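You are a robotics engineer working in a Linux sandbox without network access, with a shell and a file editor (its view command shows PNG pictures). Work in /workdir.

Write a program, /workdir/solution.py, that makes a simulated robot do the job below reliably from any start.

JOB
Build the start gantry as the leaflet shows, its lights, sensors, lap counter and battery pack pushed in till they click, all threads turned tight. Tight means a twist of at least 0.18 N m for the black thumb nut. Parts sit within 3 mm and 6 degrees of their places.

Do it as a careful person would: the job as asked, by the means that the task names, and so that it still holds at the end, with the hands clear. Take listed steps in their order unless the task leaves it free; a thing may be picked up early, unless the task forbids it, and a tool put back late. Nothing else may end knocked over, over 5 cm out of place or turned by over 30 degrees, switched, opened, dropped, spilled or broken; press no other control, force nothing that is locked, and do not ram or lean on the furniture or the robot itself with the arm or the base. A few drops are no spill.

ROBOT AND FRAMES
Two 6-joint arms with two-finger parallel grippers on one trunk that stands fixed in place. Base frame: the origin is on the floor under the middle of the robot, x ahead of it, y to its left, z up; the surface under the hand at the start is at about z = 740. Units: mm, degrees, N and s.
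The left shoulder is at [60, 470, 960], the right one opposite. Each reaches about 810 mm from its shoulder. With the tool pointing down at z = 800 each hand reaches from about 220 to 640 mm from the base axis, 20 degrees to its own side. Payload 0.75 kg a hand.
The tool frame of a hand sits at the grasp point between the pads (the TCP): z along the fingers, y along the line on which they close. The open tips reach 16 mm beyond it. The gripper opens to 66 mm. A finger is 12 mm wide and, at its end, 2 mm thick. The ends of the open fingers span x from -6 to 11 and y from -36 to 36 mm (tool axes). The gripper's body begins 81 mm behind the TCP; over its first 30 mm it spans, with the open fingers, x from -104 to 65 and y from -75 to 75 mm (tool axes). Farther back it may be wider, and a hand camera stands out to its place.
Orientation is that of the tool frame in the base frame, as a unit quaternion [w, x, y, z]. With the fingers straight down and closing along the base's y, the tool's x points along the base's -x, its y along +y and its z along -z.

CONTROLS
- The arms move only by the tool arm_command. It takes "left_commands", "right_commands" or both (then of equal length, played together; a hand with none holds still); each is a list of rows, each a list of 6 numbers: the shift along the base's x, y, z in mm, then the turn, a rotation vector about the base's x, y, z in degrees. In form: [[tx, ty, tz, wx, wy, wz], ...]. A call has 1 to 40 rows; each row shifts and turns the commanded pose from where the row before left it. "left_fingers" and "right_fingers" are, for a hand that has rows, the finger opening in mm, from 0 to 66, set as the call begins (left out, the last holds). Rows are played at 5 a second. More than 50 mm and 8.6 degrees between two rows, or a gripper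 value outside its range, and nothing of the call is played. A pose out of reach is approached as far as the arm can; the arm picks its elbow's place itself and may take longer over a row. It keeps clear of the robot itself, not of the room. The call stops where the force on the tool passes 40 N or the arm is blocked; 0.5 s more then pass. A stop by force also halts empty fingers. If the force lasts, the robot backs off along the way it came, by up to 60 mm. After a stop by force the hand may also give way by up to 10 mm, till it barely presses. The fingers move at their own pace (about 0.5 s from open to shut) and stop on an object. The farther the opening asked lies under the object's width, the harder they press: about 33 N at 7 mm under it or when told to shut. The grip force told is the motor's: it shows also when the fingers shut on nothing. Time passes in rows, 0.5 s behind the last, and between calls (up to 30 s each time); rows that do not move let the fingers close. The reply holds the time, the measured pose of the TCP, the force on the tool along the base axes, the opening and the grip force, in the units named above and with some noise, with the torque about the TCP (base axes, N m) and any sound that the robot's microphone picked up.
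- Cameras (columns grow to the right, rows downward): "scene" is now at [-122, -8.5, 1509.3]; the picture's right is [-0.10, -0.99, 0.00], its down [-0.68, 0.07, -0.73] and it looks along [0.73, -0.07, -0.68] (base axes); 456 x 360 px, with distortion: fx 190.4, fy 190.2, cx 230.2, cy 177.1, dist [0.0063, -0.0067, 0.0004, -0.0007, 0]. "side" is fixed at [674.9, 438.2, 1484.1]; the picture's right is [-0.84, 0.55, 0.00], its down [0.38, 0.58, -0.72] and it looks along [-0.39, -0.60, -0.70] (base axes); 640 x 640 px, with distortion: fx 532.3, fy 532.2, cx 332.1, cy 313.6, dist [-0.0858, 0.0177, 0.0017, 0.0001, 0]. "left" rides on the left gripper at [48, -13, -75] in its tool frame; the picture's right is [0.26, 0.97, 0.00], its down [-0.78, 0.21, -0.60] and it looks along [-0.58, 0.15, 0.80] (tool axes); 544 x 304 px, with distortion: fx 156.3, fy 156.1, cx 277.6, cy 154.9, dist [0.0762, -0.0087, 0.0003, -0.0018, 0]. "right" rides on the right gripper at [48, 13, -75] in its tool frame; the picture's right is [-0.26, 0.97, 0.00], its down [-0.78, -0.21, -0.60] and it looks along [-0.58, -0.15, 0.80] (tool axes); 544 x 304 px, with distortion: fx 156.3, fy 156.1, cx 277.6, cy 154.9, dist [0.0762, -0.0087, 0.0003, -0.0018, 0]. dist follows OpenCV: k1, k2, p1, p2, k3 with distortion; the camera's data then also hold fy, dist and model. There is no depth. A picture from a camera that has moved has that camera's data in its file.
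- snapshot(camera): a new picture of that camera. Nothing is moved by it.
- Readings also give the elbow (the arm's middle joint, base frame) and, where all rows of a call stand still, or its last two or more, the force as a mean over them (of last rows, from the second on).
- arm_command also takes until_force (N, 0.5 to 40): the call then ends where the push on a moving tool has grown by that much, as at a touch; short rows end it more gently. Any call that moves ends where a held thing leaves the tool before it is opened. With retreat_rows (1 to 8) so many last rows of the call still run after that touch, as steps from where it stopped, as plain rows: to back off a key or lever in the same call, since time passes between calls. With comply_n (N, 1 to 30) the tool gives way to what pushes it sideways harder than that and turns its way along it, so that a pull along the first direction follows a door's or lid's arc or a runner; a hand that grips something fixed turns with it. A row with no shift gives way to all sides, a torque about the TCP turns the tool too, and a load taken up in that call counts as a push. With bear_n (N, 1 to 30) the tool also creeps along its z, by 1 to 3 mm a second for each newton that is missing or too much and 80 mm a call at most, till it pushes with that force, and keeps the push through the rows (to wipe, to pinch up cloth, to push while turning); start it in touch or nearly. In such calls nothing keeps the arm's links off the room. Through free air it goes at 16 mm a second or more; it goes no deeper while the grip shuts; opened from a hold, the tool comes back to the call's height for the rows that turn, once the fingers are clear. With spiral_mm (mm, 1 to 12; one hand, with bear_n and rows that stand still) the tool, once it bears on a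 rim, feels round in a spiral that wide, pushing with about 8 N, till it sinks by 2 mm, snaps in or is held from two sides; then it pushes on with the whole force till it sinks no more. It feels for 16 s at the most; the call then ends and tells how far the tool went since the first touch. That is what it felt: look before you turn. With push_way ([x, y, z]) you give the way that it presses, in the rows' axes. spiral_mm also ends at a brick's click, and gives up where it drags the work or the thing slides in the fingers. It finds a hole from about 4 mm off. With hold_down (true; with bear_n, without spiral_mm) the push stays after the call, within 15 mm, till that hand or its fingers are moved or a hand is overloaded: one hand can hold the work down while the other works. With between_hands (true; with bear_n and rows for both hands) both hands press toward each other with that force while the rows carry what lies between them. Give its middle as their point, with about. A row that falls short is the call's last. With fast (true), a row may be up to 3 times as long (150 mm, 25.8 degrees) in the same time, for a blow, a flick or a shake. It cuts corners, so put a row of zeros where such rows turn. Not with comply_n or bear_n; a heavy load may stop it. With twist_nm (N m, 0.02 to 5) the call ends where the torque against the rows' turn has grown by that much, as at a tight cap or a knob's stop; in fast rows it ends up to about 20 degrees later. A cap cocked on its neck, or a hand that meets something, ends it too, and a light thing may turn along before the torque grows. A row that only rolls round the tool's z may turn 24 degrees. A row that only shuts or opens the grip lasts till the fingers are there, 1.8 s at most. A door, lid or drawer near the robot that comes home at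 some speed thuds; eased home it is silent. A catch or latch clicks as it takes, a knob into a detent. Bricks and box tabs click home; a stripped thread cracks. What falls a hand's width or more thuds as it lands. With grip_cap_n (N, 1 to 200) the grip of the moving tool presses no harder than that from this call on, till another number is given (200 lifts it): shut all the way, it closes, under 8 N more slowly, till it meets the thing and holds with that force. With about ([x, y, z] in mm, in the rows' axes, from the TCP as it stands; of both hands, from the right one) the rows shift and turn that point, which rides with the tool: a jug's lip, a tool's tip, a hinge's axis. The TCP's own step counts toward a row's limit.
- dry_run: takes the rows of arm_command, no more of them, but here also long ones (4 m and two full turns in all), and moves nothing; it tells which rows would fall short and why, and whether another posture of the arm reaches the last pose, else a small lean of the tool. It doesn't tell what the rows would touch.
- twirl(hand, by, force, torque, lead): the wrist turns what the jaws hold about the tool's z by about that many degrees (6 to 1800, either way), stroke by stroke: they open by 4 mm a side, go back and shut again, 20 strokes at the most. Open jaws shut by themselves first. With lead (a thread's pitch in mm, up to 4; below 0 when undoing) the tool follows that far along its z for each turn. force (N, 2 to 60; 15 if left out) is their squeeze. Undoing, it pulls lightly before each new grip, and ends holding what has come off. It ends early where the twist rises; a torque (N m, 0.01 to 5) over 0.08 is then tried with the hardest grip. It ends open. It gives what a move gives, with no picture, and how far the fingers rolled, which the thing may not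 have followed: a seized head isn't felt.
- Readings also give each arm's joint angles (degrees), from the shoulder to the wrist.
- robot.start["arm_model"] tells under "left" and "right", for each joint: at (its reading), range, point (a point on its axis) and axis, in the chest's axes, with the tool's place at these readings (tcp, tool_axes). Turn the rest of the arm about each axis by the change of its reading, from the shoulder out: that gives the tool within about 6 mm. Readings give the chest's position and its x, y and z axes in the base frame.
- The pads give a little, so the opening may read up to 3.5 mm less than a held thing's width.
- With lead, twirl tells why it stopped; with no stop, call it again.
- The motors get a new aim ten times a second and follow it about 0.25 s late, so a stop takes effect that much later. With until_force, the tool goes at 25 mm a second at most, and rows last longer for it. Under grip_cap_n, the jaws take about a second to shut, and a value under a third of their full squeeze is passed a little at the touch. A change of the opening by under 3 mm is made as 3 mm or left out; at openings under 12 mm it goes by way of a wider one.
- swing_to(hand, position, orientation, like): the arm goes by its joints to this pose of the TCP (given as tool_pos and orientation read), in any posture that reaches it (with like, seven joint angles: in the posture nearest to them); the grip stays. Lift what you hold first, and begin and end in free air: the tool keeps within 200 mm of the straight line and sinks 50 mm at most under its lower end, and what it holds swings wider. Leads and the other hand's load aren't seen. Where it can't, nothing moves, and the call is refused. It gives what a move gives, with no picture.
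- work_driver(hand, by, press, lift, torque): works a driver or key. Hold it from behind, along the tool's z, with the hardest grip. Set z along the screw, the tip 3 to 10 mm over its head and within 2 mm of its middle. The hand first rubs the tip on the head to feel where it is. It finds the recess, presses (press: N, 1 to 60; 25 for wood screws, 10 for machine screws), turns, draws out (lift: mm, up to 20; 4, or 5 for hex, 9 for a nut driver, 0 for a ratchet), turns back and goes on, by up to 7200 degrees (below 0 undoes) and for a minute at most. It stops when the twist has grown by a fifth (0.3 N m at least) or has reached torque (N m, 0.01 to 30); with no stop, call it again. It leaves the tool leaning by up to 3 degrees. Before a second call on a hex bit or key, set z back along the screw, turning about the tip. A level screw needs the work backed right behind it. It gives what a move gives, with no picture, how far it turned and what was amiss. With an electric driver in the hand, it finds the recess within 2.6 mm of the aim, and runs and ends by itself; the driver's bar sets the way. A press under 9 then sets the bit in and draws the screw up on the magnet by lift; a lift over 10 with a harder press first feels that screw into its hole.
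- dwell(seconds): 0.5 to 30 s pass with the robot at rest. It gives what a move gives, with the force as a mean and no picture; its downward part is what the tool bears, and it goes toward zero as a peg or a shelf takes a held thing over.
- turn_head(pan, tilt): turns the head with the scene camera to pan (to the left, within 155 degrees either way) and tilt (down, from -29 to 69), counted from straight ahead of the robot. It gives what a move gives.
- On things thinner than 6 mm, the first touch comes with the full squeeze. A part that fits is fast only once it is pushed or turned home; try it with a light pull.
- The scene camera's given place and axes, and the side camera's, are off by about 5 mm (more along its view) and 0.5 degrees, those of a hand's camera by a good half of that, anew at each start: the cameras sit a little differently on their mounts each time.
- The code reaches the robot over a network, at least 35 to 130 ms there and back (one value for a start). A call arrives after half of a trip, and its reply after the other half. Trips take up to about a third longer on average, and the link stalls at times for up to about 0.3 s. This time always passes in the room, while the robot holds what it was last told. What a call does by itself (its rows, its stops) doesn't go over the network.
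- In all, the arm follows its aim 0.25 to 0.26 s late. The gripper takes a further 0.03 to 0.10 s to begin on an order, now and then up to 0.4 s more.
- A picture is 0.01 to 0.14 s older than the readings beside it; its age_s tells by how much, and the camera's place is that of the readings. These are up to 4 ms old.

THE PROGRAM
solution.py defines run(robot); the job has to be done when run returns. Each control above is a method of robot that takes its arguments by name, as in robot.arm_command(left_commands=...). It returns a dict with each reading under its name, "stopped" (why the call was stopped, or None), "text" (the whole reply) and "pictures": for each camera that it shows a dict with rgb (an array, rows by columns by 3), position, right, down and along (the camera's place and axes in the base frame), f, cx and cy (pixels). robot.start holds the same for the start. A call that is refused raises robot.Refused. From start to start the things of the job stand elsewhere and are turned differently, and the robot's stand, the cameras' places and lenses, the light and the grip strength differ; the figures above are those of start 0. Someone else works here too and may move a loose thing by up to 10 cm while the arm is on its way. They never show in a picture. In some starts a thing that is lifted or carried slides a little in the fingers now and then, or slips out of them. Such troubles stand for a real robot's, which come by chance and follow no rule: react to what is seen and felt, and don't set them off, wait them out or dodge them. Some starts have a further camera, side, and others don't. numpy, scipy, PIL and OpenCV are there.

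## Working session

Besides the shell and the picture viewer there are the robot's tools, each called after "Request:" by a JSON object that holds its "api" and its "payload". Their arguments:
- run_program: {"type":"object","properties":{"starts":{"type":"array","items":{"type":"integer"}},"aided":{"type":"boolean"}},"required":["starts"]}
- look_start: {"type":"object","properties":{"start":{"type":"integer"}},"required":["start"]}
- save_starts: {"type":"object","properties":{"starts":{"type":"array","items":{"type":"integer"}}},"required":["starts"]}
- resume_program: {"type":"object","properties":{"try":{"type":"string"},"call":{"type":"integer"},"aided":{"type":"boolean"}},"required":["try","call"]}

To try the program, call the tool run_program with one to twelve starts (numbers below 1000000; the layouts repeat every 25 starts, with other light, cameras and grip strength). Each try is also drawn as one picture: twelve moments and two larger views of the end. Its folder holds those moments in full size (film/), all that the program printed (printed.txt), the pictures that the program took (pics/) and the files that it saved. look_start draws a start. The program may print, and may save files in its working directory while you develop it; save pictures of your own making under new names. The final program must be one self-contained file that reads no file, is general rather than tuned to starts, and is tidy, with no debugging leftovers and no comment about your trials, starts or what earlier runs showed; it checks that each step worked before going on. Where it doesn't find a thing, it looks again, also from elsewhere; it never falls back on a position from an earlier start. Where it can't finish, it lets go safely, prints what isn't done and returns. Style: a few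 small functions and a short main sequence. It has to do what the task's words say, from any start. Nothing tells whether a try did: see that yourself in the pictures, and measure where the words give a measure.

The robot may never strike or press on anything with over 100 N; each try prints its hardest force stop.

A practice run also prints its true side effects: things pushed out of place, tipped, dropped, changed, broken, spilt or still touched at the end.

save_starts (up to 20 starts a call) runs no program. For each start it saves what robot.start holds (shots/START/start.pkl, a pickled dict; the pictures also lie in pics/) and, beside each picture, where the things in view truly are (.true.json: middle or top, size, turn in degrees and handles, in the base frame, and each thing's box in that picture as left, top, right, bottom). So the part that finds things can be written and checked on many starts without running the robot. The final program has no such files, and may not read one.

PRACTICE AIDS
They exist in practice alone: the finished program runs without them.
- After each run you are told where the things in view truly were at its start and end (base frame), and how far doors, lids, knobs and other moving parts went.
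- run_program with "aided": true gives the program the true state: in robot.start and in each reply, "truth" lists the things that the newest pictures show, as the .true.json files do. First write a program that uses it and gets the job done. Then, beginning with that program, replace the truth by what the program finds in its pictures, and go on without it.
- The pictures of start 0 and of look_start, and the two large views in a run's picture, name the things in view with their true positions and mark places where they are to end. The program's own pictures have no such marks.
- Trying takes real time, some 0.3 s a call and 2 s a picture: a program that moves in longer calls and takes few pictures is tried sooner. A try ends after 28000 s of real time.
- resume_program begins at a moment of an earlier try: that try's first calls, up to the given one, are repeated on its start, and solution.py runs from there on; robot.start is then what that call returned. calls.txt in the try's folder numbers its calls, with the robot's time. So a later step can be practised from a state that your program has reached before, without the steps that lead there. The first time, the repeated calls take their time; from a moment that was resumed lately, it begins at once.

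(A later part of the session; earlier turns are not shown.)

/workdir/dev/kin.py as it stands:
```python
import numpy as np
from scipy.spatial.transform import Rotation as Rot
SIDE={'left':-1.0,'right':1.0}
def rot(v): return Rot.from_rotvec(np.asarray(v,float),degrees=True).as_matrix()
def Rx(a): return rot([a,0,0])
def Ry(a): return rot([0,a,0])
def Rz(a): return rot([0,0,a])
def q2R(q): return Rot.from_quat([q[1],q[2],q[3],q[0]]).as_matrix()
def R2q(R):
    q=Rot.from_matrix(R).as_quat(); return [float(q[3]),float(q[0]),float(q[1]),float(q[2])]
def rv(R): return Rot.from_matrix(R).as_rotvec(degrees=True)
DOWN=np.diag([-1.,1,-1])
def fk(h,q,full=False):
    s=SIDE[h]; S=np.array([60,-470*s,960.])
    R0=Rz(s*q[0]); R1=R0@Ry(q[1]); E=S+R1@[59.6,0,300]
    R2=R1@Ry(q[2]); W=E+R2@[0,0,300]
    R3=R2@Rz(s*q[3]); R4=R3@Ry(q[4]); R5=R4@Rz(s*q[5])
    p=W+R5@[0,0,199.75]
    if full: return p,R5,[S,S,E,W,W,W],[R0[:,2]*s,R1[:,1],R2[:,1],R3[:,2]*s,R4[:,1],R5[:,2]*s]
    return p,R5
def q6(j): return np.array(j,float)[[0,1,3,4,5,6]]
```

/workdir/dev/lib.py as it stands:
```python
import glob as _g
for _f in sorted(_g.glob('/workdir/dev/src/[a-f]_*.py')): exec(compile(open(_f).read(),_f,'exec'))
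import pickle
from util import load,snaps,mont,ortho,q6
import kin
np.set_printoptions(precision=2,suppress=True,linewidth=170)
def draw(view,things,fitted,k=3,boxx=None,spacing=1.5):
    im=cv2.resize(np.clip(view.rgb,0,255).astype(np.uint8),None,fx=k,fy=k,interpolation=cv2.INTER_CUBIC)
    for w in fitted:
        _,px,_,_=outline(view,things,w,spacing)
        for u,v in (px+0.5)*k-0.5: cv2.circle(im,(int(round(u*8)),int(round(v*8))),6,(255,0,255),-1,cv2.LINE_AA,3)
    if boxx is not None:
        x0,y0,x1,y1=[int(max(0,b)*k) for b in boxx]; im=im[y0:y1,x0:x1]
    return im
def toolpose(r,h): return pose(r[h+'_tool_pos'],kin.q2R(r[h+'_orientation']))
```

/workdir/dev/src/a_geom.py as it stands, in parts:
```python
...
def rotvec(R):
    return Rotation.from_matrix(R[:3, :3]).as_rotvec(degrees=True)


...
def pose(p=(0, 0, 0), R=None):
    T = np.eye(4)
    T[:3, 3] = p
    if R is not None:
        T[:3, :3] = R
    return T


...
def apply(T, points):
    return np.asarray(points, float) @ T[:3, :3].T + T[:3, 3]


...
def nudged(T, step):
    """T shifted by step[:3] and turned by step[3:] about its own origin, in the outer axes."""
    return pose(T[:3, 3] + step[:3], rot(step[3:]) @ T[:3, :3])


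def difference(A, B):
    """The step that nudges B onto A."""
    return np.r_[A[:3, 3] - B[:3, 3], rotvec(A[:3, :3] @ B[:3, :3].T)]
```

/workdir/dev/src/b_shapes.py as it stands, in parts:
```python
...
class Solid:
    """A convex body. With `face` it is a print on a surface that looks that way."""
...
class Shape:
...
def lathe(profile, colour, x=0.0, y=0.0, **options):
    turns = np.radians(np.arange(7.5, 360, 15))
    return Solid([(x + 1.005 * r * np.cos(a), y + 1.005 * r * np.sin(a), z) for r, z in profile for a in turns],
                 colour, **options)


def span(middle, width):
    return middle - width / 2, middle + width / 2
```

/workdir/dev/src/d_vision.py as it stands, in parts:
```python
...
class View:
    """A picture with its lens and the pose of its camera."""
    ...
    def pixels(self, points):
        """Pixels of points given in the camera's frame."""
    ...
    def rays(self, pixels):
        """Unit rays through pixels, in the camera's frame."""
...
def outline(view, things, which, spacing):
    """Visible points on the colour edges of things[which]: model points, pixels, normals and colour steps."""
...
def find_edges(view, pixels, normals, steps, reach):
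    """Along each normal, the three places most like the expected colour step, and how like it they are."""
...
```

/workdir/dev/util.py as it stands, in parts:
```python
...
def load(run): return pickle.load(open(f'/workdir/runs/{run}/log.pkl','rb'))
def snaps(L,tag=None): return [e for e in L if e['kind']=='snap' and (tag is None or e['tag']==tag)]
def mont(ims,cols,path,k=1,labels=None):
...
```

```bash
cd /workdir/dev; cat > t2.py <<'E'
from lib import *
cal=pickle.load(open('cal.pkl','rb'))
M={}
for h in('left','right'):
    Ms=[inv(toolpose(e['r'],h))@View(e['pic']).given for run in cal for e in snaps(load(run),'cal') if e['cam']==h]
    M[h]=pose(np.mean([m[:3,3] for m in Ms],0),Rotation.from_matrix([m[:3,:3] for m in Ms]).mean().as_matrix())
    print(h,M[h][:3,3],np.round(rotvec(M[h]),3),np.std([difference(m,M[h]) for m in Ms],0))
def FK(h,q): return pose(*kin.fk(h,q))
def grav(h,q):
    p,R,P,A=kin.fk(h,q,True)
    S,E,W=P[0],P[2],P[3]
    ms=[((S+E)/2,0.8,1),((E+W)/2,0.75,2),(W+R[:,2]*70-R[:,0]*10,0.8,5)]
    return np.array([sum(A[j]@np.cross(c-P[j],[0,0,-9.81*m])/1000 for c,m,l in ms if l>=j) for j in range(6)])
def solve(h,D,terms):
    names=dict(off=(6,2),mt=(3,3),mr=(3,0.5),sag=(6,1),bt=(3,3),br=(3,0.5),gain=(6,0.01),tt=(3,3),tr=(3,2),len=(3,1),sgn=(6,0.3))
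    idx={};sp=[]
    for t in terms: idx[t]=slice(len(sp),len(sp)+names[t][0]); sp+=[names[t][1]]*names[t][0]
    sp=np.array(sp,float)
    def model(x,q,g):
        G=lambda t:x[idx[t]] if t in idx else np.zeros(names[t][0])
        T=FK(h,q+G('off')+G('sag')*g+G('gain')*(q-[45,30,80,0,50,30])+G('sgn')*np.tanh(g/0.03))
        S=np.array([60,-470*kin.SIDE[h],900])
        T=pose(S+G('bt'),rot(G('br')))@pose(-S)@T
        return T@M[h]@pose(G('mt'),rot(G('mr')))
    def f(x):
        return np.concatenate([W@difference(model(x,q,g),C) for q,g,C,W in D]+[x/sp])
    r=least_squares(f,np.zeros(len(sp)),x_scale=sp)
    d=np.array([difference(model(r.x,q,g)@inv(M[h]),C@inv(M[h])) for q,g,C,W in D])
    print('  ',terms,'chi %.2f'%np.sqrt(np.mean(r.fun**2)),'tcp rms',np.sqrt((d**2).mean(0)),{t:np.round(r.x[idx[t]],2).tolist() for t in terms})
    return d
if __name__=='__main__':
 for run in cal:
  S=snaps(load(run),'cal')
  for h in('left','right'):
    D=[]
    for e,(c,C,cov,n) in zip(S,cal[run]):
        if c!=h: continue
        q0=q6(e['r'][h+'_joint angles']);G=View(e['pic']).given@inv(M[h])
        q=least_squares(lambda q:np.r_[difference(FK(h,q),G)*[1,1,1,10,10,10],(q-q0)*2],q0).x
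        D.append((q,grav(h,q),C,np.linalg.cholesky(np.linalg.inv(cov+np.diag([.1,.1,.1,.02,.02,.02])**2)).T))
    print(run,h)
    for terms in(['off','mt','mr'],['off','mt','mr','bt'],['off','mt','mr','sag'],['off','mt','mr','sag','sgn'],['off','mt','mr','bt','br','sag','gain']): solve(h,D,terms)
E
python3 t2.py
```

```text
left [ 48.12 -12.35 -74.52] [-31.13 -23.98  72.42] [0.71 0.9  0.24 0.05 0.06 0.06]
right [ 47.72  12.93 -74.81] [-25.67 -33.36 100.78] [1.07 0.73 0.37 0.06 0.06 0.06]
005_start1 left
   ['off', 'mt', 'mr'] chi 1.42 tcp rms [0.76 0.43 0.56 0.15 0.24 0.07] {'off': [0.53, 0.42, -0.13, -1.6, -0.79, 1.51], 'mt': [-1.07, 0.32, 2.53], 'mr': [0.04, 0.27, 0.11]}
   ['off', 'mt', 'mr', 'bt'] chi 1.20 tcp rms [0.83 0.4  0.39 0.15 0.27 0.08] {'off': [0.75, -0.16, 0.03, -1.69, -0.38, 1.72], 'mt': [-0.92, 0.74, 2.04], 'mr': [0.04, 0.24, 0.07], 'bt': [2.28, -0.19, -4.98]}
   ['off', 'mt', 'mr', 'sag'] chi 1.15 tcp rms [0.87 0.45 0.45 0.13 0.3  0.08] {'off': [0.64, 0.44, 0.41, -1.73, -0.61, 1.65], 'mt': [-0.35, -0.27, 3.45], 'mr': [0.02, 0.16, 0.0], 'sag': [0.0, -0.01, -0.21, -0.03, 0.67, -1.05]}
   ['off', 'mt', 'mr', 'sag', 'sgn'] chi 1.09 tcp rms [0.87 0.43 0.44 0.12 0.3  0.08] {'off': [0.63, 0.4, 0.43, -1.75, -0.74, 1.65], 'mt': [-0.38, -0.36, 3.52], 'mr': [0.0, 0.15, -0.01], 'sag': [0.0, -0.0, -0.22, -0.1, 0.7, -0.01], 'sgn': [0.0, 0.01, 0.01, 0.04, 0.15, -0.14]}
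   ['off', 'mt', 'mr', 'bt', 'br', 'sag', 'gain'] chi 0.85 tcp rms [0.76 0.32 0.4  0.11 0.28 0.07] {'off': [0.81, 0.23, 1.22, -1.8, -0.62, 1.78], 'mt': [-1.33, 0.27, 3.27], 'mr': [0.05, 0.32, 0.14], 'bt': [1.54, 1.54, -3.4], 'br': [-0.33, -0.03, -0.05], 'sag': [0.0, 0.02, -0.45, 0.45, 1.3, 0.31], 'gain': [-0.0, -0.0, -0.0, 0.0, 0.0, -0.0]}
005_start1 right
   ['off', 'mt', 'mr'] chi 1.61 tcp rms [0.55 0.31 0.65 0.07 0.3  0.05] {'off': [0.89, 1.08, -0.99, -3.41, 0.61, 0.58], 'mt': [3.52, 2.84, 0.27], 'mr': [-0.35, -0.08, -0.12]}
   ['off', 'mt', 'mr', 'bt'] chi 1.18 tcp rms [0.54 0.2  0.39 0.05 0.3  0.05] {'off': [0.92, 0.34, -0.41, -3.39, 0.63, 0.58], 'mt': [3.8, 3.18, 0.22], 'mr': [-0.3, -0.14, -0.17], 'bt': [1.69, 1.21, -3.42]}
   ['off', 'mt', 'mr', 'sag'] chi 1.18 tcp rms [0.55 0.25 0.4  0.07 0.31 0.04] {'off': [0.9, 1.24, -0.86, -3.4, 0.51, 0.6], 'mt': [3.57, 2.48, 1.02], 'mr': [-0.33, -0.1, -0.14], 'sag': [-0.0, -0.05, -0.0, -0.26, 0.26, -0.96]}
   ['off', 'mt', 'mr', 'sag', 'sgn'] chi 1.14 tcp rms [0.56 0.26 0.4  0.07 0.31 0.04] {'off': [0.9, 1.21, -0.85, -3.39, 0.51, 0.6], 'mt': [3.58, 2.46, 1.02], 'mr': [-0.33, -0.1, -0.14], 'sag': [-0.0, -0.05, 0.01, -0.38, 0.27, -0.02], 'sgn': [0.0, 0.03, -0.02, 0.01, 0.0, -0.09]}
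   ['off', 'mt', 'mr', 'bt', 'br', 'sag', 'gain'] chi 0.85 tcp rms [0.56 0.17 0.26 0.06 0.27 0.04] {'off': [0.98, 0.22, -0.13, -3.3, 0.71, 0.73], 'mt': [2.96, 3.7, -0.17], 'mr': [-0.19, 0.02, -0.02], 'bt': [2.27, 1.47, -4.72], 'br': [-0.49, -0.04, 0.06], 'sag': [0.0, -0.05, -0.04, -1.01, -0.13, -0.32], 'gain': [0.0, 0.0, -0.0, -0.0, 0.0, -0.0]}
005_start2 left
   ['off', 'mt', 'mr'] chi 1.46 tcp rms [1.   0.6  0.81 0.17 0.37 0.1 ] {'off': [0.36, -0.18, 0.39, 0.04, -1.04, -3.26], 'mt': [2.33, 0.44, -5.77], 'mr': [-0.3, -0.45, -0.15]}
   ['off', 'mt', 'mr', 'bt'] chi 1.04 tcp rms [0.97 0.38 0.56 0.13 0.33 0.06] {'off': [0.13, -0.21, -0.22, -0.02, -0.96, -3.47], 'mt': [1.23, 2.53, -6.46], 'mr': [-0.03, -0.25, 0.04], 'bt': [-4.42, 1.46, -5.81]}
   ['off', 'mt', 'mr', 'sag'] chi 1.36 tcp rms [0.95 0.55 0.74 0.16 0.33 0.09] {'off': [0.35, -0.35, -0.19, 0.06, -1.25, -3.26], 'mt': [2.0, 0.15, -5.0], 'mr': [-0.25, -0.37, -0.08], 'sag': [-0.0, -0.01, 0.25, -0.13, 0.14, -0.82]}
   ['off', 'mt', 'mr', 'sag', 'sgn'] chi 1.31 tcp rms [0.95 0.53 0.73 0.16 0.34 0.07] {'off': [0.35, -0.37, -0.16, 0.04, -1.17, -3.26], 'mt': [1.98, 0.06, -4.89], 'mr': [-0.26, -0.38, -0.09], 'sag': [0.0, -0.01, 0.24, -0.35, 0.19, 0.0], 'sgn': [0.0, -0.01, -0.0, 0.06, -0.07, -0.1]}
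   ['off', 'mt', 'mr', 'bt', 'br', 'sag', 'gain'] chi 0.82 tcp rms [0.81 0.31 0.53 0.11 0.29 0.06] {'off': [0.17, 0.24, -0.23, -0.11, -1.22, -3.42], 'mt': [0.54, 2.4, -5.94], 'mr': [-0.02, -0.14, 0.15], 'bt': [-4.63, 2.76, -4.0], 'br': [-0.32, 0.1, -0.01], 'sag': [-0.0, -0.0, -0.04, 0.49, 0.52, 0.05], 'gain': [-0.0, -0.0, -0.0, 0.01, 0.0, -0.0]}
005_start2 right
   ['off', 'mt', 'mr'] chi 1.10 tcp rms [0.43 0.23 0.29 0.07 0.23 0.07] {'off': [0.32, -0.03, 0.47, -0.73, -0.82, 0.11], 'mt': [-0.59, -0.03, 0.24], 'mr': [-0.14, 0.36, 0.29]}
   ['off', 'mt', 'mr', 'bt'] chi 0.93 tcp rms [0.44 0.15 0.2  0.04 0.23 0.06] {'off': [0.2, -0.15, 0.24, -0.75, -0.68, 0.0], 'mt': [-0.3, 0.95, -0.2], 'mr': [-0.01, 0.29, 0.23], 'bt': [-1.88, -0.04, -2.97]}
   ['off', 'mt', 'mr', 'sag'] chi 1.02 tcp rms [0.44 0.22 0.24 0.06 0.23 0.06] {'off': [0.32, -0.12, 0.57, -0.73, -0.87, 0.11], 'mt': [-0.47, -0.28, 0.73], 'mr': [-0.15, 0.35, 0.28], 'sag': [0.0, -0.0, -0.0, 0.48, 0.21, -1.42]}
   ['off', 'mt', 'mr', 'sag', 'sgn'] chi 0.96 tcp rms [0.44 0.22 0.25 0.07 0.23 0.05] {'off': [0.32, -0.12, 0.54, -0.73, -0.84, 0.12], 'mt': [-0.47, -0.3, 0.74], 'mr': [-0.16, 0.35, 0.28], 'sag': [0.0, -0.0, 0.01, 0.08, 0.23, -0.03], 'sgn': [-0.0, -0.0, 0.01, 0.04, -0.03, -0.12]}
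   ['off', 'mt', 'mr', 'bt', 'br', 'sag', 'gain'] chi 0.77 tcp rms [0.45 0.17 0.16 0.05 0.21 0.06] {'off': [0.23, -0.23, 0.69, -0.71, -0.63, 0.05], 'mt': [-0.71, 1.27, -0.4], 'mr': [0.04, 0.4, 0.32], 'bt': [-1.16, 0.71, -4.02], 'br': [-0.19, -0.1, 0.01], 'sag': [0.0, -0.03, -0.06, -0.08, -0.07, -0.46], 'gain': [0.0, 0.0, -0.0, -0.0, -0.0, -0.0]}
005_start14 left
   ['off', 'mt', 'mr'] chi 1.73 tcp rms [1.09 0.56 0.94 0.18 0.39 0.11] {'off': [0.13, -0.33, 0.54, 0.65, -0.94, -1.17], 'mt': [4.38, 0.74, 0.37], 'mr': [-0.33, -0.3, -0.26]}
   ['off', 'mt', 'mr', 'bt'] chi 1.24 tcp rms [0.75 0.3  0.64 0.13 0.25 0.07] {'off': [-0.17, -0.37, 0.02, 0.7, -1.02, -1.46], 'mt': [2.47, 2.79, -0.41], 'mr': [-0.07, -0.01, 0.03], 'bt': [-4.69, 1.25, -5.71]}
   ['off', 'mt', 'mr', 'sag'] chi 1.53 tcp rms [0.93 0.5  0.85 0.16 0.32 0.09] {'off': [0.11, -0.26, -1.1, 0.73, -1.25, -1.19], 'mt': [3.98, 0.87, 0.65], 'mr': [-0.25, -0.17, -0.16], 'sag': [0.0, -0.04, 0.59, -0.59, -0.55, -1.01]}
   ['off', 'mt', 'mr', 'sag', 'sgn'] chi 1.46 tcp rms [0.94 0.5  0.85 0.16 0.33 0.09] {'off': [0.1, -0.26, -1.04, 0.73, -1.33, -1.16], 'mt': [3.98, 0.87, 0.63], 'mr': [-0.25, -0.19, -0.17], 'sag': [0.0, -0.04, 0.58, 0.08, -0.54, -0.01], 'sgn': [-0.0, -0.01, -0.02, -0.05, 0.11, -0.14]}
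   ['off', 'mt', 'mr', 'bt', 'br', 'sag', 'gain'] chi 0.95 tcp rms [0.71 0.25 0.54 0.1  0.24 0.05] {'off': [-0.11, 0.35, 0.11, 0.65, -1.36, -1.41], 'mt': [2.12, 2.35, 0.47], 'mr': [-0.06, 0.07, 0.09], 'bt': [-4.31, 1.58, -4.52], 'br': [-0.52, -0.26, 0.01], 'sag': [-0.0, -0.02, 0.0, -0.18, 0.74, -0.07], 'gain': [0.0, -0.0, -0.0, 0.0, 0.0, -0.0]}
005_start14 right
   ['off', 'mt', 'mr'] chi 1.90 tcp rms [0.61 0.35 0.73 0.14 0.23 0.05] {'off': [0.67, 1.4, -1.59, -2.46, 2.04, -4.02], 'mt': [0.18, 0.03, 1.67], 'mr': [-0.08, 0.6, 0.13]}
   ['off', 'mt', 'mr', 'bt'] chi 1.14 tcp rms [0.55 0.28 0.39 0.12 0.24 0.06] {'off': [0.83, -0.05, -0.03, -2.33, 1.82, -3.95], 'mt': [0.45, -0.82, 2.93], 'mr': [-0.06, 0.47, 0.03], 'bt': [5.44, 1.97, -3.15]}
   ['off', 'mt', 'mr', 'sag'] chi 1.30 tcp rms [0.67 0.38 0.37 0.15 0.29 0.08] {'off': [0.66, 2.02, -1.65, -2.39, 1.81, -4.05], 'mt': [0.39, -0.39, 2.59], 'mr': [0.02, 0.49, 0.03], 'sag': [0.0, -0.13, 0.1, -1.1, 0.04, -0.08]}
   ['off', 'mt', 'mr', 'sag', 'sgn'] chi 1.27 tcp rms [0.67 0.38 0.37 0.15 0.29 0.08] {'off': [0.66, 1.97, -1.61, -2.39, 1.77, -4.05], 'mt': [0.39, -0.4, 2.6], 'mr': [0.02, 0.49, 0.03], 'sag': [-0.0, -0.13, 0.1, -0.97, 0.05, -0.0], 'sgn': [0.0, 0.04, -0.04, -0.01, 0.04, -0.01]}
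   ['off', 'mt', 'mr', 'bt', 'br', 'sag', 'gain'] chi 0.88 tcp rms [0.37 0.22 0.3  0.09 0.15 0.06] {'off': [0.67, -0.48, 0.33, -2.44, 2.01, -4.04], 'mt': [0.86, -0.02, 1.84], 'mr': [-0.04, 0.38, -0.06], 'bt': [4.69, 2.31, -4.68], 'br': [0.11, 0.37, 0.04], 'sag': [-0.0, 0.04, -0.17, -0.38, 0.03, -0.47], 'gain': [0.0, -0.01, -0.0, -0.0, 0.0, 0.0]}
```

```bash
cd /workdir/dev; python3 -c "
from lib import *
L=load('005_start14');S=[e for e in snaps(L) if e['tag'] not in('cal','') and not e['tag'].startswith('fing')]
def c(i,x,y,w=50): return S[i]['pic']['rgb'][max(0,y-w):y+w,130+x-w:130+x+w]
ims=[c(18,150,105),c(19,148,115),c(10,148,105),c(13,135,115),c(20,240,60,60),c(21,145,110),c(13,215,50),c(2,250,90),c(3,170,150),c(2,90,50),c(14,210,80),c(1,125,70)]
g=lambda i:(255*(i/255.)**0.7).astype(np.uint8)
mont([cv2.resize(g(i),(100,100)) if i.shape[0]!=100 else g(i) for i in ims],4,'../v/a.png',4)
for run in('005_start1','005_start2','005_start14'):
  for h in('left','right'):
    Ms=[inv(toolpose(e['r'],h))@View(e['pic']).given for e in snaps(load(run),'cal') if e['cam']==h]
    print(run,h,np.mean([m[:3,3] for m in Ms],0),np.std([m[:3,3] for m in Ms],0),np.mean([rotvec(m) for m in Ms],0))
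"
```

```text
005_start1 left [ 48.87 -13.48 -74.65] [0.25 0.4  0.19] [-31.14 -23.93  72.42]
005_start1 right [ 49.17  13.14 -75.15] [0.32 0.51 0.29] [-25.7  -33.32 100.79]
005_start2 left [ 48.08 -11.72 -74.54] [0.52 0.27 0.23] [-31.13 -24.02  72.47]
005_start2 right [ 47.05  13.24 -74.57] [0.32 0.54 0.28] [-25.66 -33.39 100.81]
005_start14 left [ 47.41 -11.84 -74.36] [0.34 0.5  0.19] [-31.12 -24.    72.38]
005_start14 right [ 46.94  12.42 -74.7 ] [0.27 0.8  0.24] [-25.65 -33.36 100.75]
```

View /workdir/v/a.png

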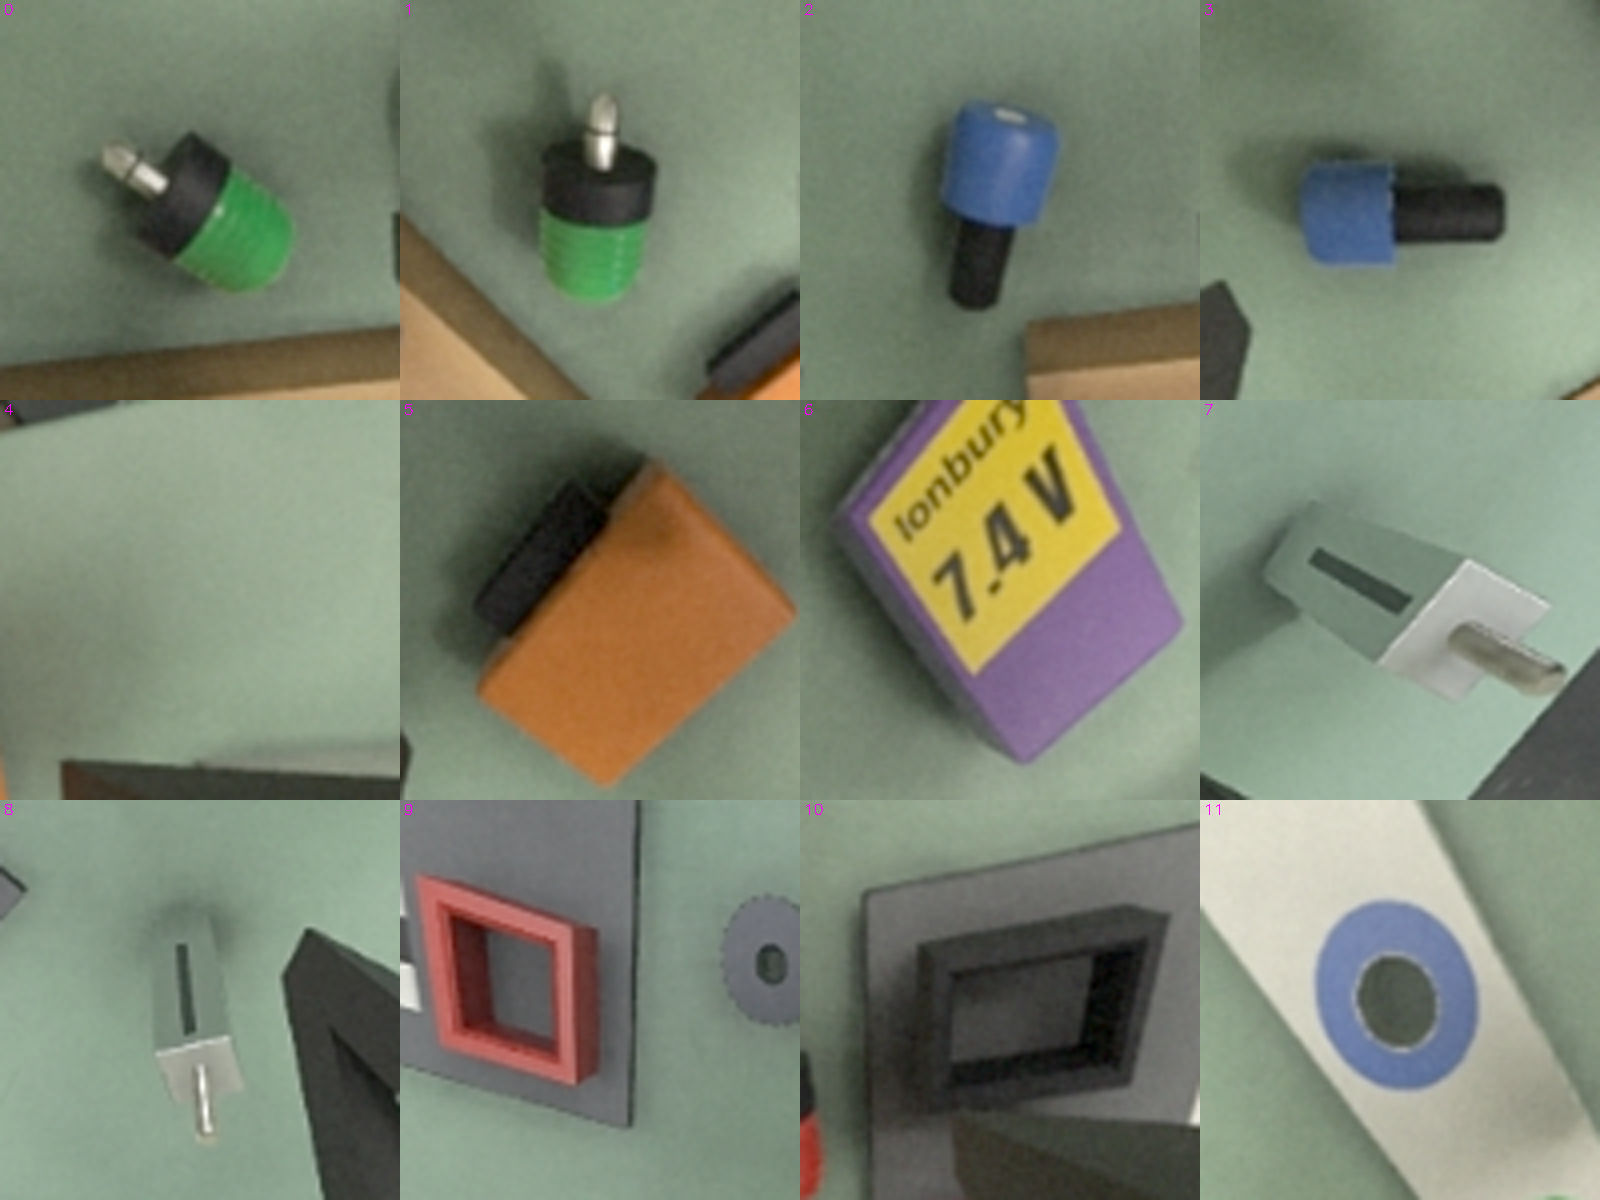

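```bash
cd /workdir/dev; python3 -c "
from lib import *
for run in('005_start1','005_start2','005_start14'):
  for h in('left','right'):
    S=[e for e in snaps(load(run),'cal') if e['cam']==h]
    d=[toolpose(e['r'],h)[:3,3]-kin.fk(h,q6(e['r'][h+'_joint angles']))[0] for e in S]
    m=[(inv(pose(*kin.fk(h,q6(e['r'][h+'_joint angles']))))@View(e['pic']).given)[:3,3] for e in S]
    A=np.vstack([np.hstack([toolpose(e['r'],h)[:3,:3],np.eye(3)]) for e in S]);b=np.concatenate([e['pic']['position']-toolpose(e['r'],h)[:3,3] for e in S])
    x=np.linalg.lstsq(A,b,rcond=None)[0]
    print(run,h,np.mean(d,0),np.std(d,0),np.mean(m,0),np.std(m,0),x,np.std(A@x-b))
L=load('005_start2');S=[e for e in snaps(L) if e['tag'].startswith('fing') and e['cam']=='right']
g=lambda i:np.clip(255*(i/110.)**0.8,0,255).astype(np.uint8)
ims=[cv2.resize(g(S[i]['pic']['rgb'][90:]),None,fx=3,fy=3,interpolation=cv2.INTER_CUBIC) for i in(2,4)]
for im in ims:
    for x in range(0,544,20): cv2.putText(im,str(x),(x*3,10),0,0.35,(255,0,0),1); cv2.line(im,(x*3+1,0),(x*3+1,700),(255,0,255) if x%100==0 else (0,120,255),1)
    for y in range(100,304,20): cv2.putText(im,str(y),(0,(y-90)*3),0,0.35,(255,0,0),1); cv2.line(im,(0,(y-90)*3+1),(1700,(y-90)*3+1),(255,0,255) if y%100==0 else (0,120,255),1)
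mont(ims,1,'../v/a.png');print([e['r']['right_grip_width'] for e in S])
"
```

```text
005_start1 left [-0.01 -0.    0.13] [0.27 0.26 0.28] [ 48.84 -13.58 -74.72] [0.24 0.52 0.3 ] [ 48.05 -13.05 -75.16  -0.92  -0.01  -0.71] 0.13112025689429782
005_start1 right [ 0.21 -0.03  0.16] [0.2  0.2  0.35] [ 49.02  13.14 -75.21] [0.3  0.47 0.34] [ 48.1   12.66 -74.24  -1.44   0.11   0.66] 0.20778035459073446
005_start2 left [ 0.07 -0.06 -0.01] [0.22 0.26 0.28] [ 48.07 -11.75 -74.49] [0.43 0.31 0.22] [ 48.17 -12.88 -74.48   0.74   1.05   0.06] 0.1821519518585276
005_start2 right [0.03 0.   0.07] [0.21 0.24 0.28] [ 47.02  13.29 -74.61] [0.39 0.52 0.33] [ 48.28  12.65 -74.61   1.15   0.91   0.35] 0.14905581006410812
005_start14 left [ 0.04 -0.06  0.14] [0.27 0.24 0.31] [ 47.4  -11.92 -74.45] [0.34 0.56 0.29] [ 48.35 -12.52 -74.6    1.28   0.34  -0.05] 0.14428287772092777
005_start14 right [ 0.09 -0.03 -0.  ] [0.3  0.27 0.29] [ 46.83  12.43 -74.64] [0.33 0.72 0.28] [ 48.34  12.62 -74.57   1.54   0.35   0.48] 0.14895617132845992
[0.0, 12.0, 24.0, 40.0, 66.0]
```

View /workdir/v/a.png

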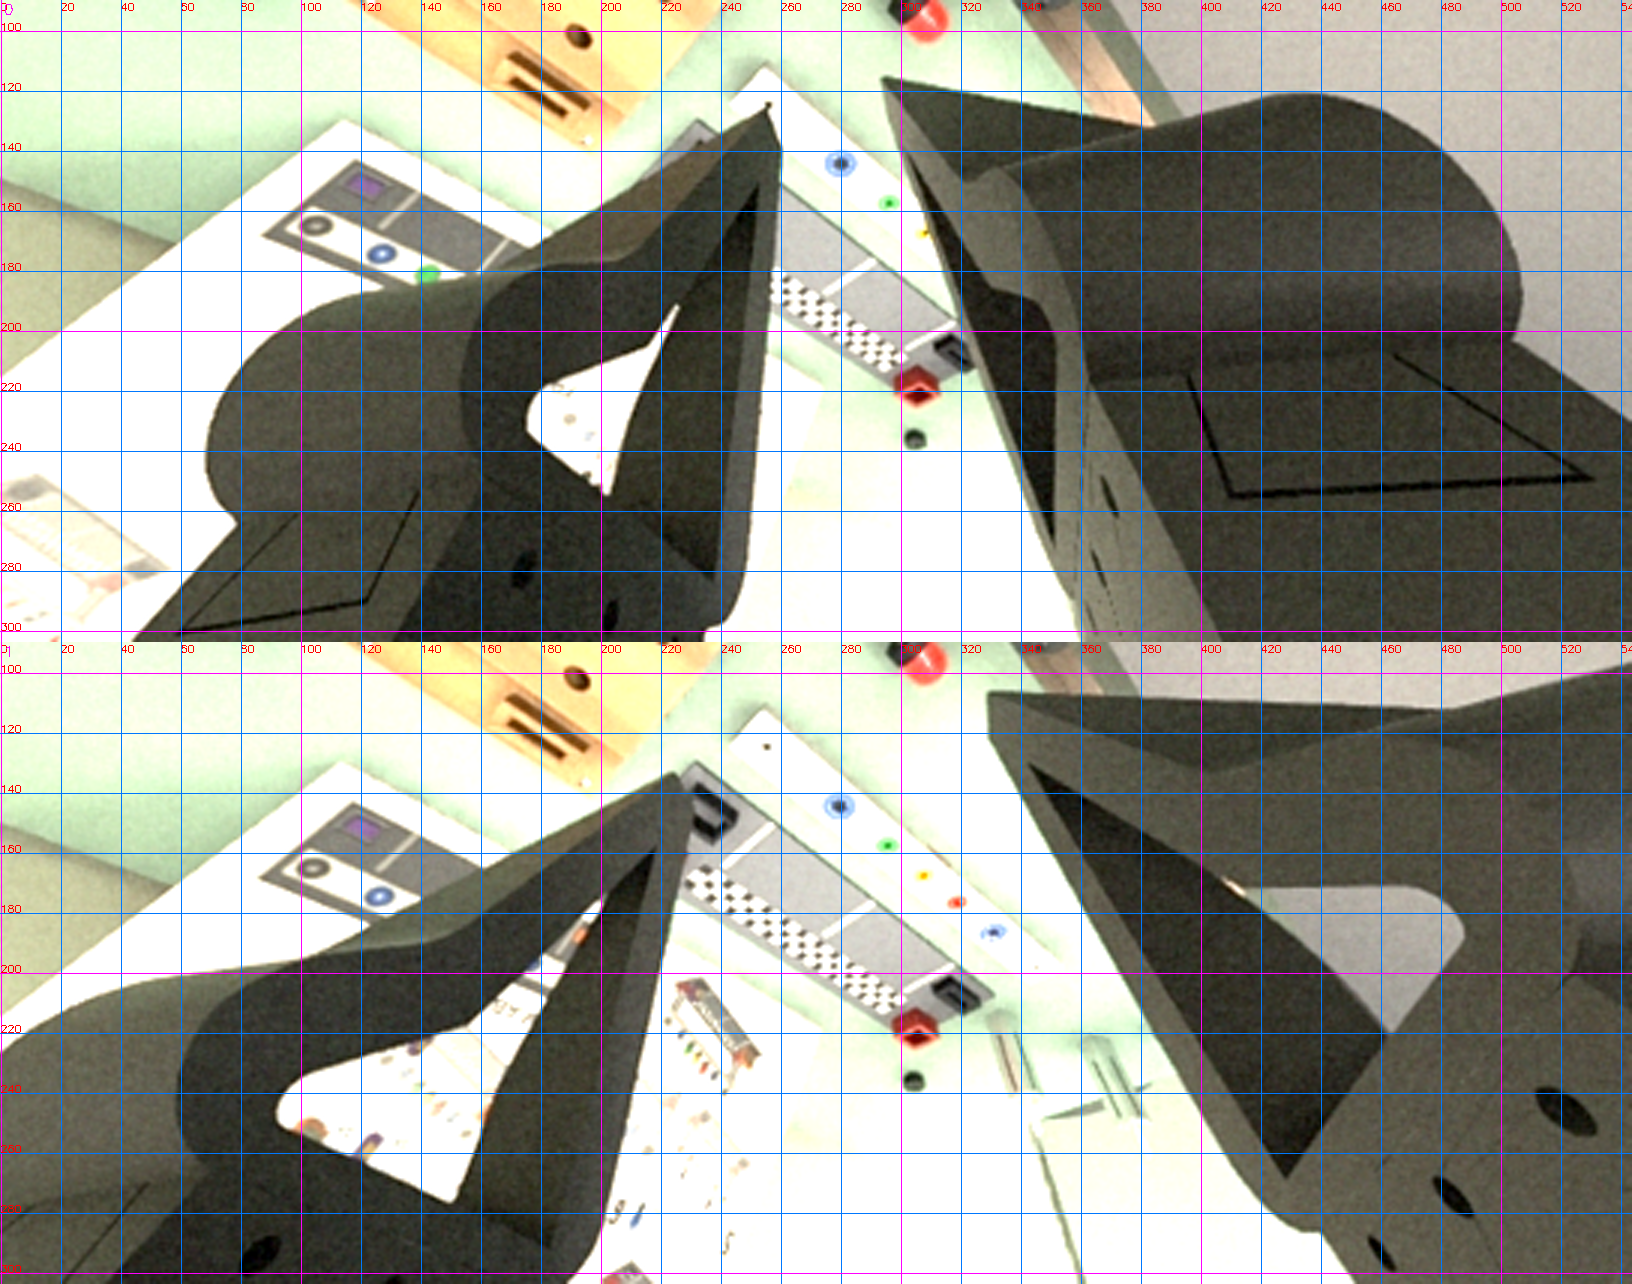

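```bash
cd /workdir/dev; python3 -c "
from lib import *
L=load('005_start2');S=[e for e in snaps(L) if e['tag'].startswith('fing') and e['cam']=='right']
v=View(S[0]['pic']);M=pose([48.2,12.7,-74.6],rot([-25.67,-33.36,100.78]))
def ray(p): return M[:3,:3]@v.rays(np.array([p],float))[0]
def onp(p,y): r=ray(p); return M[:3,3]+r*(y-M[1,3])/r[1]
for p in[(225,133.5),(230,148),(198,288),(145,190),(100,198),(70,210),(59,240),(70,264),(40,304),(218,158),(183,291)]: print(p,onp(p,-33))
for p in[(329,106.5),(329,121),(420,278),(402,133),(480,123),(525,185),(343,131),(428,268)]: print(p,onp(p,33))
def tri(p,y,q,y2):
    a,b=ray(p),ray(q);o1=M[:3,3]-[0,y,0];o2=M[:3,3]-[0,y2,0]
    t=np.linalg.lstsq(np.c_[a,-b],o2-o1,rcond=None)[0];return o1+a*t[0],o2+b*t[1]
print(tri((293.5,115.5),12,(329,106.5),33),tri((255.5,125.5),-12,(225,133.5),-33),tri((260,139),-12,(230,148),-33))
print(tri((384,132),12,(483,112),33),tri((178,171),-12,(115,183),-33),tri((79,264),-12,(70,264),-33+0))
print(onp((79,264),-35),onp((79,264),-40),onp((503,203),35),onp((503,203),40),tri((79,264),-12,(79,264),-12.01))
"
```

```text
(225, 133.5) [  8.66 -33.    15.82]
(230, 148) [ -0.63 -33.    12.35]
(198, 288) [-14.95 -33.   -55.62]
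(145, 190) [ 23.06 -33.   -42.97]
(100, 198) [ 29.22 -33.   -50.23]
(70, 210) [ 31.09 -33.   -54.37]
(59, 240) [ 28.35 -33.   -58.65]
(70, 264) [ 23.96 -33.   -60.92]
(40, 304) [ 23.04 -33.   -65.99]
(218, 158) [  4.7  -33.    -5.19]
(183, 291) [ -8.02 -33.   -57.91]
(329, 106.5) [ 9.95 33.   14.63]
(329, 121) [-0.3  33.   16.94]
(420, 278) [ -5.33  33.   -60.16]
(402, 133) [ 26.18  33.   -45.48]
(480, 123) [ 33.82  33.   -56.72]
(525, 185) [ 29.84  33.   -62.64]
(343, 131) [ 6.94 33.   -9.41]
(428, 268) [  1.29  33.   -60.37]
(array([ 9.25,  0.4 , 16.39]), array([ 9.2 ,  0.4 , 16.37])) (array([ 8.9 , -0.18, 16.33]), array([ 8.51, -0.17, 16.16])) (array([ 1.48,  0.75, 11.37]), array([ 0.27,  0.84, 10.74]))
(array([ 20.  ,  23.61, -35.19]), array([ 19.79,  23.6 , -35.33])) (array([ 23.95, -12.94, -38.3 ]), array([ 24.32, -12.93, -38.04])) (array([-193.38, -408.7 ,   58.75]), array([-192.59, -408.35,   61.31]))
[ 21.61 -35.   -59.92] [ 18.82 -40.   -58.38] [ 24.38  35.   -61.15] [ 19.04  40.   -58.14] (array([ 48.2,  24.7, -74.6]), array([ 48.2 ,  24.71, -74.6 ]))
```

```bash
cd /workdir/dev; cat > dims.py <<'E'
from lib import *
def base_b(p):
    top=p['plate']
    s=[box(span(0,110),span(0,350),(0,top),'plate'),box((p['c0'],p['c0']+30),span(0,240),top+0.05,'black',face=Z)]
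    s+=[box(span(p['c0']+5+10*i,10+p['bl']),span(115-10*j,10+p['bl']),top+0.1,'white',face=Z) for i in range(3) for j in range(24) if (i+j)%2==0]
    s+=[box((p['l0'],p['l1']),span(y*p['ly'],p['lw']),top+0.1,'white',face=Z) for y in(-1,0,1)]
    for y in(-1,1):
        s+=[box(span(p['px'],p['pw']),span(y*p['py'],p['pw']),(top,26),'red'),box(span(p['px'],p['pi']),span(y*p['py'],p['pi']),26.05,'pit',face=Z)]
    s+=[box(span(p['cx'],p['cw']),span(p['cy'],p['cl']),(top,p['ch']),'black'),box(span(p['bx'],p['bw']),span(p['by'],p['bL']),(top,p['bh']),'black')]
    return Shape(*s)
base_p=dict(plate=4,c0=10,bl=0.1,l0=-54,l1=3,ly=108,lw=4,px=25,pw=33,py=150,pi=24,cx=-32,cw=22,cy=137,cl=48,ch=16,bx=-32,bw=28,by=-148,bL=36,bh=24)
def finger_b(p,s):
    def prism(rows,**k): return Solid([(x,s*y,z) for x,z,t in rows for y in(0,t)],'hand',**k)
    return Shape(prism([(p['x0'],16,1.5),(p['x1'],16,1.5),(p['x2'],-36,p['t2']),(25,-45,18),(p['x3'],-58,24)]),
        prism([(25,-45,25),(30,-50,25),(32.5,-56,25),(30,-62,25),(10,-62,25)],traced=False),prism([(-8,-58,30),(26,-58,36),(26,-81,36),(-8,-81,30)],traced=False))
finger_p=dict(x0=0,x1=9.3,x2=22.3,t2=19,x3=-11)
def light_b(p,c='green'):
    r=p['rd']
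    return Shape(lathe([(1.2,0),(p['rp'],3),(p['rp'],p['z1'])],'steel'),lathe([(p['rc'],p['z1']),(p['rc'],p['z2'])],'black'),
      lathe([(r,p['z2'])]+[(r*np.cos(a)+0*0.2,44-p['hd']+p['hd']*np.sin(a)) for a in np.radians([0,20,40,60,78])],c))
light_p=dict(rp=3,z1=14,rc=12,z2=22,rd=11,hd=10)
def sensor_b(p):
    return Shape(lathe([(p['rs']-1.5,0),(p['rs'],1.5),(p['rs'],p['z1'])],'black'),lathe([(p['rh'],p['z1']),(p['rh'],38-p['c']),(p['rh']-p['c']*0.3,38-p['c']*0.3),(p['rh']-p['c'],38)],'blue'))
sensor_p=dict(rs=6,z1=20,rh=10,c=4)
def counter_b(p):
    return Shape(box(span(0,p['fw']),span(0,p['fl']),(0,p['z1']),'black'),box(span(0,p['w']),span(0,p['l']),(p['z1'],p['h']),'orange'),
      box(-p['w']/2-0.05,span(0,p['dl']),(p['d0'],p['d1']),'black',face=-X))
counter_p=dict(fw=8,fl=36,z1=12,w=18,l=54,h=46,dl=44,d0=18,d1=41)
def battery_b(p):
    return Shape(box(span(0,p['w']),span(0,p['l']),(0,p['h']),'purple'),box(-p['w']/2-0.05,span(0,p['dl']),(p['d0'],p['d1']),'yellow',face=-X))
battery_p=dict(w=17.5,l=26,h=48,dl=22,d0=18,d1=45)
def post_b(p):
    w=p['w']/2;h=p['h']
    s=[box((-w,w),(-w,w),(0,h),'mirror'),box((-w,w),(-w,w),h+0.05,'white',face=Z),lathe([(p['r'],h),(p['r'],105),(p['r']-1,106)],'steel')]
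    for a in range(4):
        R=rot(90*a*Z)
        s.append(Solid(box(w+0.05,span(0,p['gw']),(p['g0'],p['g1']),'pit',face=X).points@R.T,'pit',face=R@X))
    return Shape(*s)
post_p=dict(w=22,h=86,r=3,gw=3.5,g0=25,g1=78)
def nut_b(p): return Shape(lathe([(p['r'],0),(p['r'],p['h'])],'black'))
nut_p=dict(r=13,h=14.5)
def beam_b(p):
    s=[box(span(0,32),span(0,332),(0,16),'white')]
    for y,c,r,q in[(p['ys'],'blue',p['rb'],p['qb']),(p['yl'],'red',p['rl'],p['ql']),(0,'yellow',p['rl'],p['ql']),(-p['yl'],'green',p['rl'],p['ql']),(-p['ys'],'blue',p['rb'],p['qb'])]:
        s+=[lathe([(r,16.05)],c,y=y,face=Z),lathe([(q,16.1)],'pit',y=y,face=Z)]
    s+=[lathe([(p['qe'],16.1)],'pit',y=y*p['ye'],face=Z) for y in(-1,1)]
    return Shape(*s)
beam_p=dict(ys=80,yl=37,rb=12.5,qb=6.5,rl=9,ql=3.3,qe=3.3,ye=150)
MOUNT={'left':pose([48.2,-12.7,-74.6],rot([-31.13,-23.98,72.42])),'right':pose([48.2,12.7,-74.6],rot([-25.67,-33.36,100.78]))}
FING=[finger_b(finger_p,s) for s in(-1,1)]
def fingers(M,w): return [(f,inv(M)@pose([0,s*w/2,0])) for f,s in zip(FING,(-1,1))]
def fit_dims(build,p,obs,free,rounds=4,reach=(4,3,2,2),others=None,ngroups=1,gspread=None):
    """obs: list of dict(view,C,cspread,group,occ); groups: list of [T,spread]; returns p"""
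    groups=others
    for it in range(rounds):
        sh=build(p);keys=list(free)
        alt=[build({**p,k:p[k]+0.01}) for k in keys]
        rows=[];no=len(obs);N=len(keys)+6*no+6*len(groups)
        Js=[];Os=[];Ps=[];Ss=[]
        for i,o in enumerate(obs):
            v=o['view'];G=groups[o['group']][0];T=inv(o['C'])@G
            things=[(sh,T)]+o['occ']
            pts,px,nm,st=outline(v,things,0,2.0)
            if len(pts)<5: continue
            pl,sg=find_edges(v,px,nm,st,reach[it])
            # owner by nearest edge
            a,b=sh.edges[:,0],sh.edges[:,1];d=b-a
            t=np.clip(((pts[:,None]-a)*d).sum(2)/(d*d).sum(1),0,1);dist=np.linalg.norm(a+t[...,None]*d-pts[:,None],axis=2)
            e=dist.argmin(1);own=sh.owner[e];tt=t[np.arange(len(e)),e]
            J=np.zeros((len(pts),N))
            f=lambda T,P:((v.pixels(apply(T,P))-px)*nm).sum(1)
            for k,s2 in enumerate(alt):
                P=pts.copy()
                for j in np.unique(own):
                    A,B=sh.solids[j].points,s2.solids[j].points
                    if A.shape!=B.shape or np.abs(A-B).max()<1e-9: continue
                    m=own==j
                    ia=np.linalg.norm(a[e[m]][:,None]-A,axis=2).argmin(1);ib=np.linalg.norm(b[e[m]][:,None]-A,axis=2).argmin(1)
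                    P[m]+=(B-A)[ia]*(1-tt[m])[:,None]+(B-A)[ib]*tt[m][:,None]
                J[:,k]=f(T,P)/0.01
            for k in range(6):
                s=np.eye(6)[k]*0.01
                J[:,len(keys)+6*i+k]=f(inv(nudged(o['C'],s))@G,pts)/0.01
                J[:,len(keys)+6*no+6*o['group']+k]=f(inv(o['C'])@nudged(G,s),pts)/0.01
            Js.append(J);Ps.append(pl);Ss.append(sg)
        J=np.vstack(Js);pl=np.vstack(Ps);sg=np.vstack(Ss)
        for o in obs: o.setdefault('C0',o['C'])
        for g in groups:
            if len(g)<3: g.append(g[0])
        sp=np.r_[np.full(len(keys),3.0),np.concatenate([o['cs'] for o in obs]),np.concatenate([g[1] for g in groups])]
        x0=np.r_[np.zeros(len(keys)),np.concatenate([difference(o['C'],o['C0']) for o in obs]),np.concatenate([difference(g[0],g[2]) for g in groups])]
        x=np.zeros(N)
        for w in np.geomspace(reach[it],0.7,7):
            ms=pl-(J@x)[:,None];W=sg/(1+(ms/w)**2)**2;bi=np.arange(len(ms)),W.argmax(1)
            m,W=ms[bi],W[bi]/0.5
            H=J.T@(J*W[:,None])+np.diag(sp**-2.);x+=np.linalg.solve(H,J.T@(W*m)-(x+x0)/sp**2)
        p={**p,**{k:p[k]+x[i] for i,k in enumerate(keys)}}
        for i,o in enumerate(obs): o['C']=nudged(o['C'],x[len(keys)+6*i:][:6])
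        for i,g in enumerate(groups): g[0]=nudged(g[0],x[len(keys)+6*no+6*i:][:6])
    sd=np.sqrt(np.diag(np.linalg.inv(H)))
    print('agree %.2f rms %.2f'%((np.abs(m)<0.9).mean(),np.sqrt(np.mean(m[np.abs(m)<0.9]**2))),' '.join('%s=%.2f(%.2f)'%(k,p[k],sd[i]) for i,k in enumerate(keys)))
    return p
if __name__=='__main__':
    cal=pickle.load(open('cal.pkl','rb'));ims=[]
    for run,b in(('005_start1',(435,-65)),('005_start2',(435,-65)),('005_start14',(485,-65))):
        obs=[dict(view=View(e['pic']),C=c[1],cs=[8,8,8,3,3,3],group=0,occ=fingers(MOUNT[e['cam']],66)) for e,c in zip(snaps(load(run),'cal'),cal[run])]
        g=[[pose([*b,740]),[1e-3]*6]]
        p=fit_dims(base_b,base_p,obs,base_p,others=g,rounds=5,reach=(4,4,3,2,2))
        cal[run]=[(c[0],o['C'])+c[2:] for c,o in zip(cal[run],obs)]
        for o in(obs[2],obs[18]): ims.append(draw(o['view'],[(base_b(p),inv(o['C'])@g[0][0])]+o['occ'],[0,1,2],2,spacing=3))
    pickle.dump(cal,open('cal2.pkl','wb'))
    mont(ims[2:],2,'../v/a.png',0.85)
E
time python3 dims.py
```

```text
agree 0.93 rms 0.25 plate=5.45(0.08) c0=9.83(0.02) bl=0.33(0.02) l0=-54.12(0.09) l1=2.48(0.10) ly=108.30(0.03) lw=3.29(0.03) px=24.05(0.07) pw=32.90(0.08) py=150.27(0.04) pi=22.61(0.08) cx=-32.78(0.06) cw=22.47(0.10) cy=137.16(0.07) cl=53.07(0.13) ch=16.27(0.19) bx=-32.97(0.05) bw=26.14(0.09) by=-148.53(0.05) bL=35.17(0.08) bh=21.22(0.15)
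agree 0.94 rms 0.24 plate=5.39(0.08) c0=9.83(0.02) bl=0.25(0.02) l0=-54.11(0.08) l1=2.49(0.11) ly=108.27(0.03) lw=3.25(0.03) px=23.97(0.07) pw=32.85(0.08) py=150.25(0.04) pi=22.68(0.08) cx=-32.73(0.06) cw=22.55(0.10) cy=137.28(0.07) cl=52.90(0.13) ch=16.24(0.20) bx=-32.93(0.05) bw=26.13(0.09) by=-148.48(0.05) bL=35.14(0.08) bh=21.24(0.15)
agree 0.93 rms 0.25 plate=5.45(0.09) c0=9.79(0.02) bl=0.28(0.02) l0=-54.15(0.08) l1=2.40(0.10) ly=108.28(0.03) lw=3.28(0.03) px=23.94(0.07) pw=32.95(0.09) py=150.20(0.04) pi=22.79(0.08) cx=-32.87(0.06) cw=22.63(0.11) cy=136.92(0.06) cl=53.65(0.12) ch=16.21(0.26) bx=-32.97(0.05) bw=25.97(0.07) by=-148.44(0.05) bL=35.02(0.08) bh=21.45(0.15)
real	1m16.345s
user	1m24.947s
sys	0m3.992s
```

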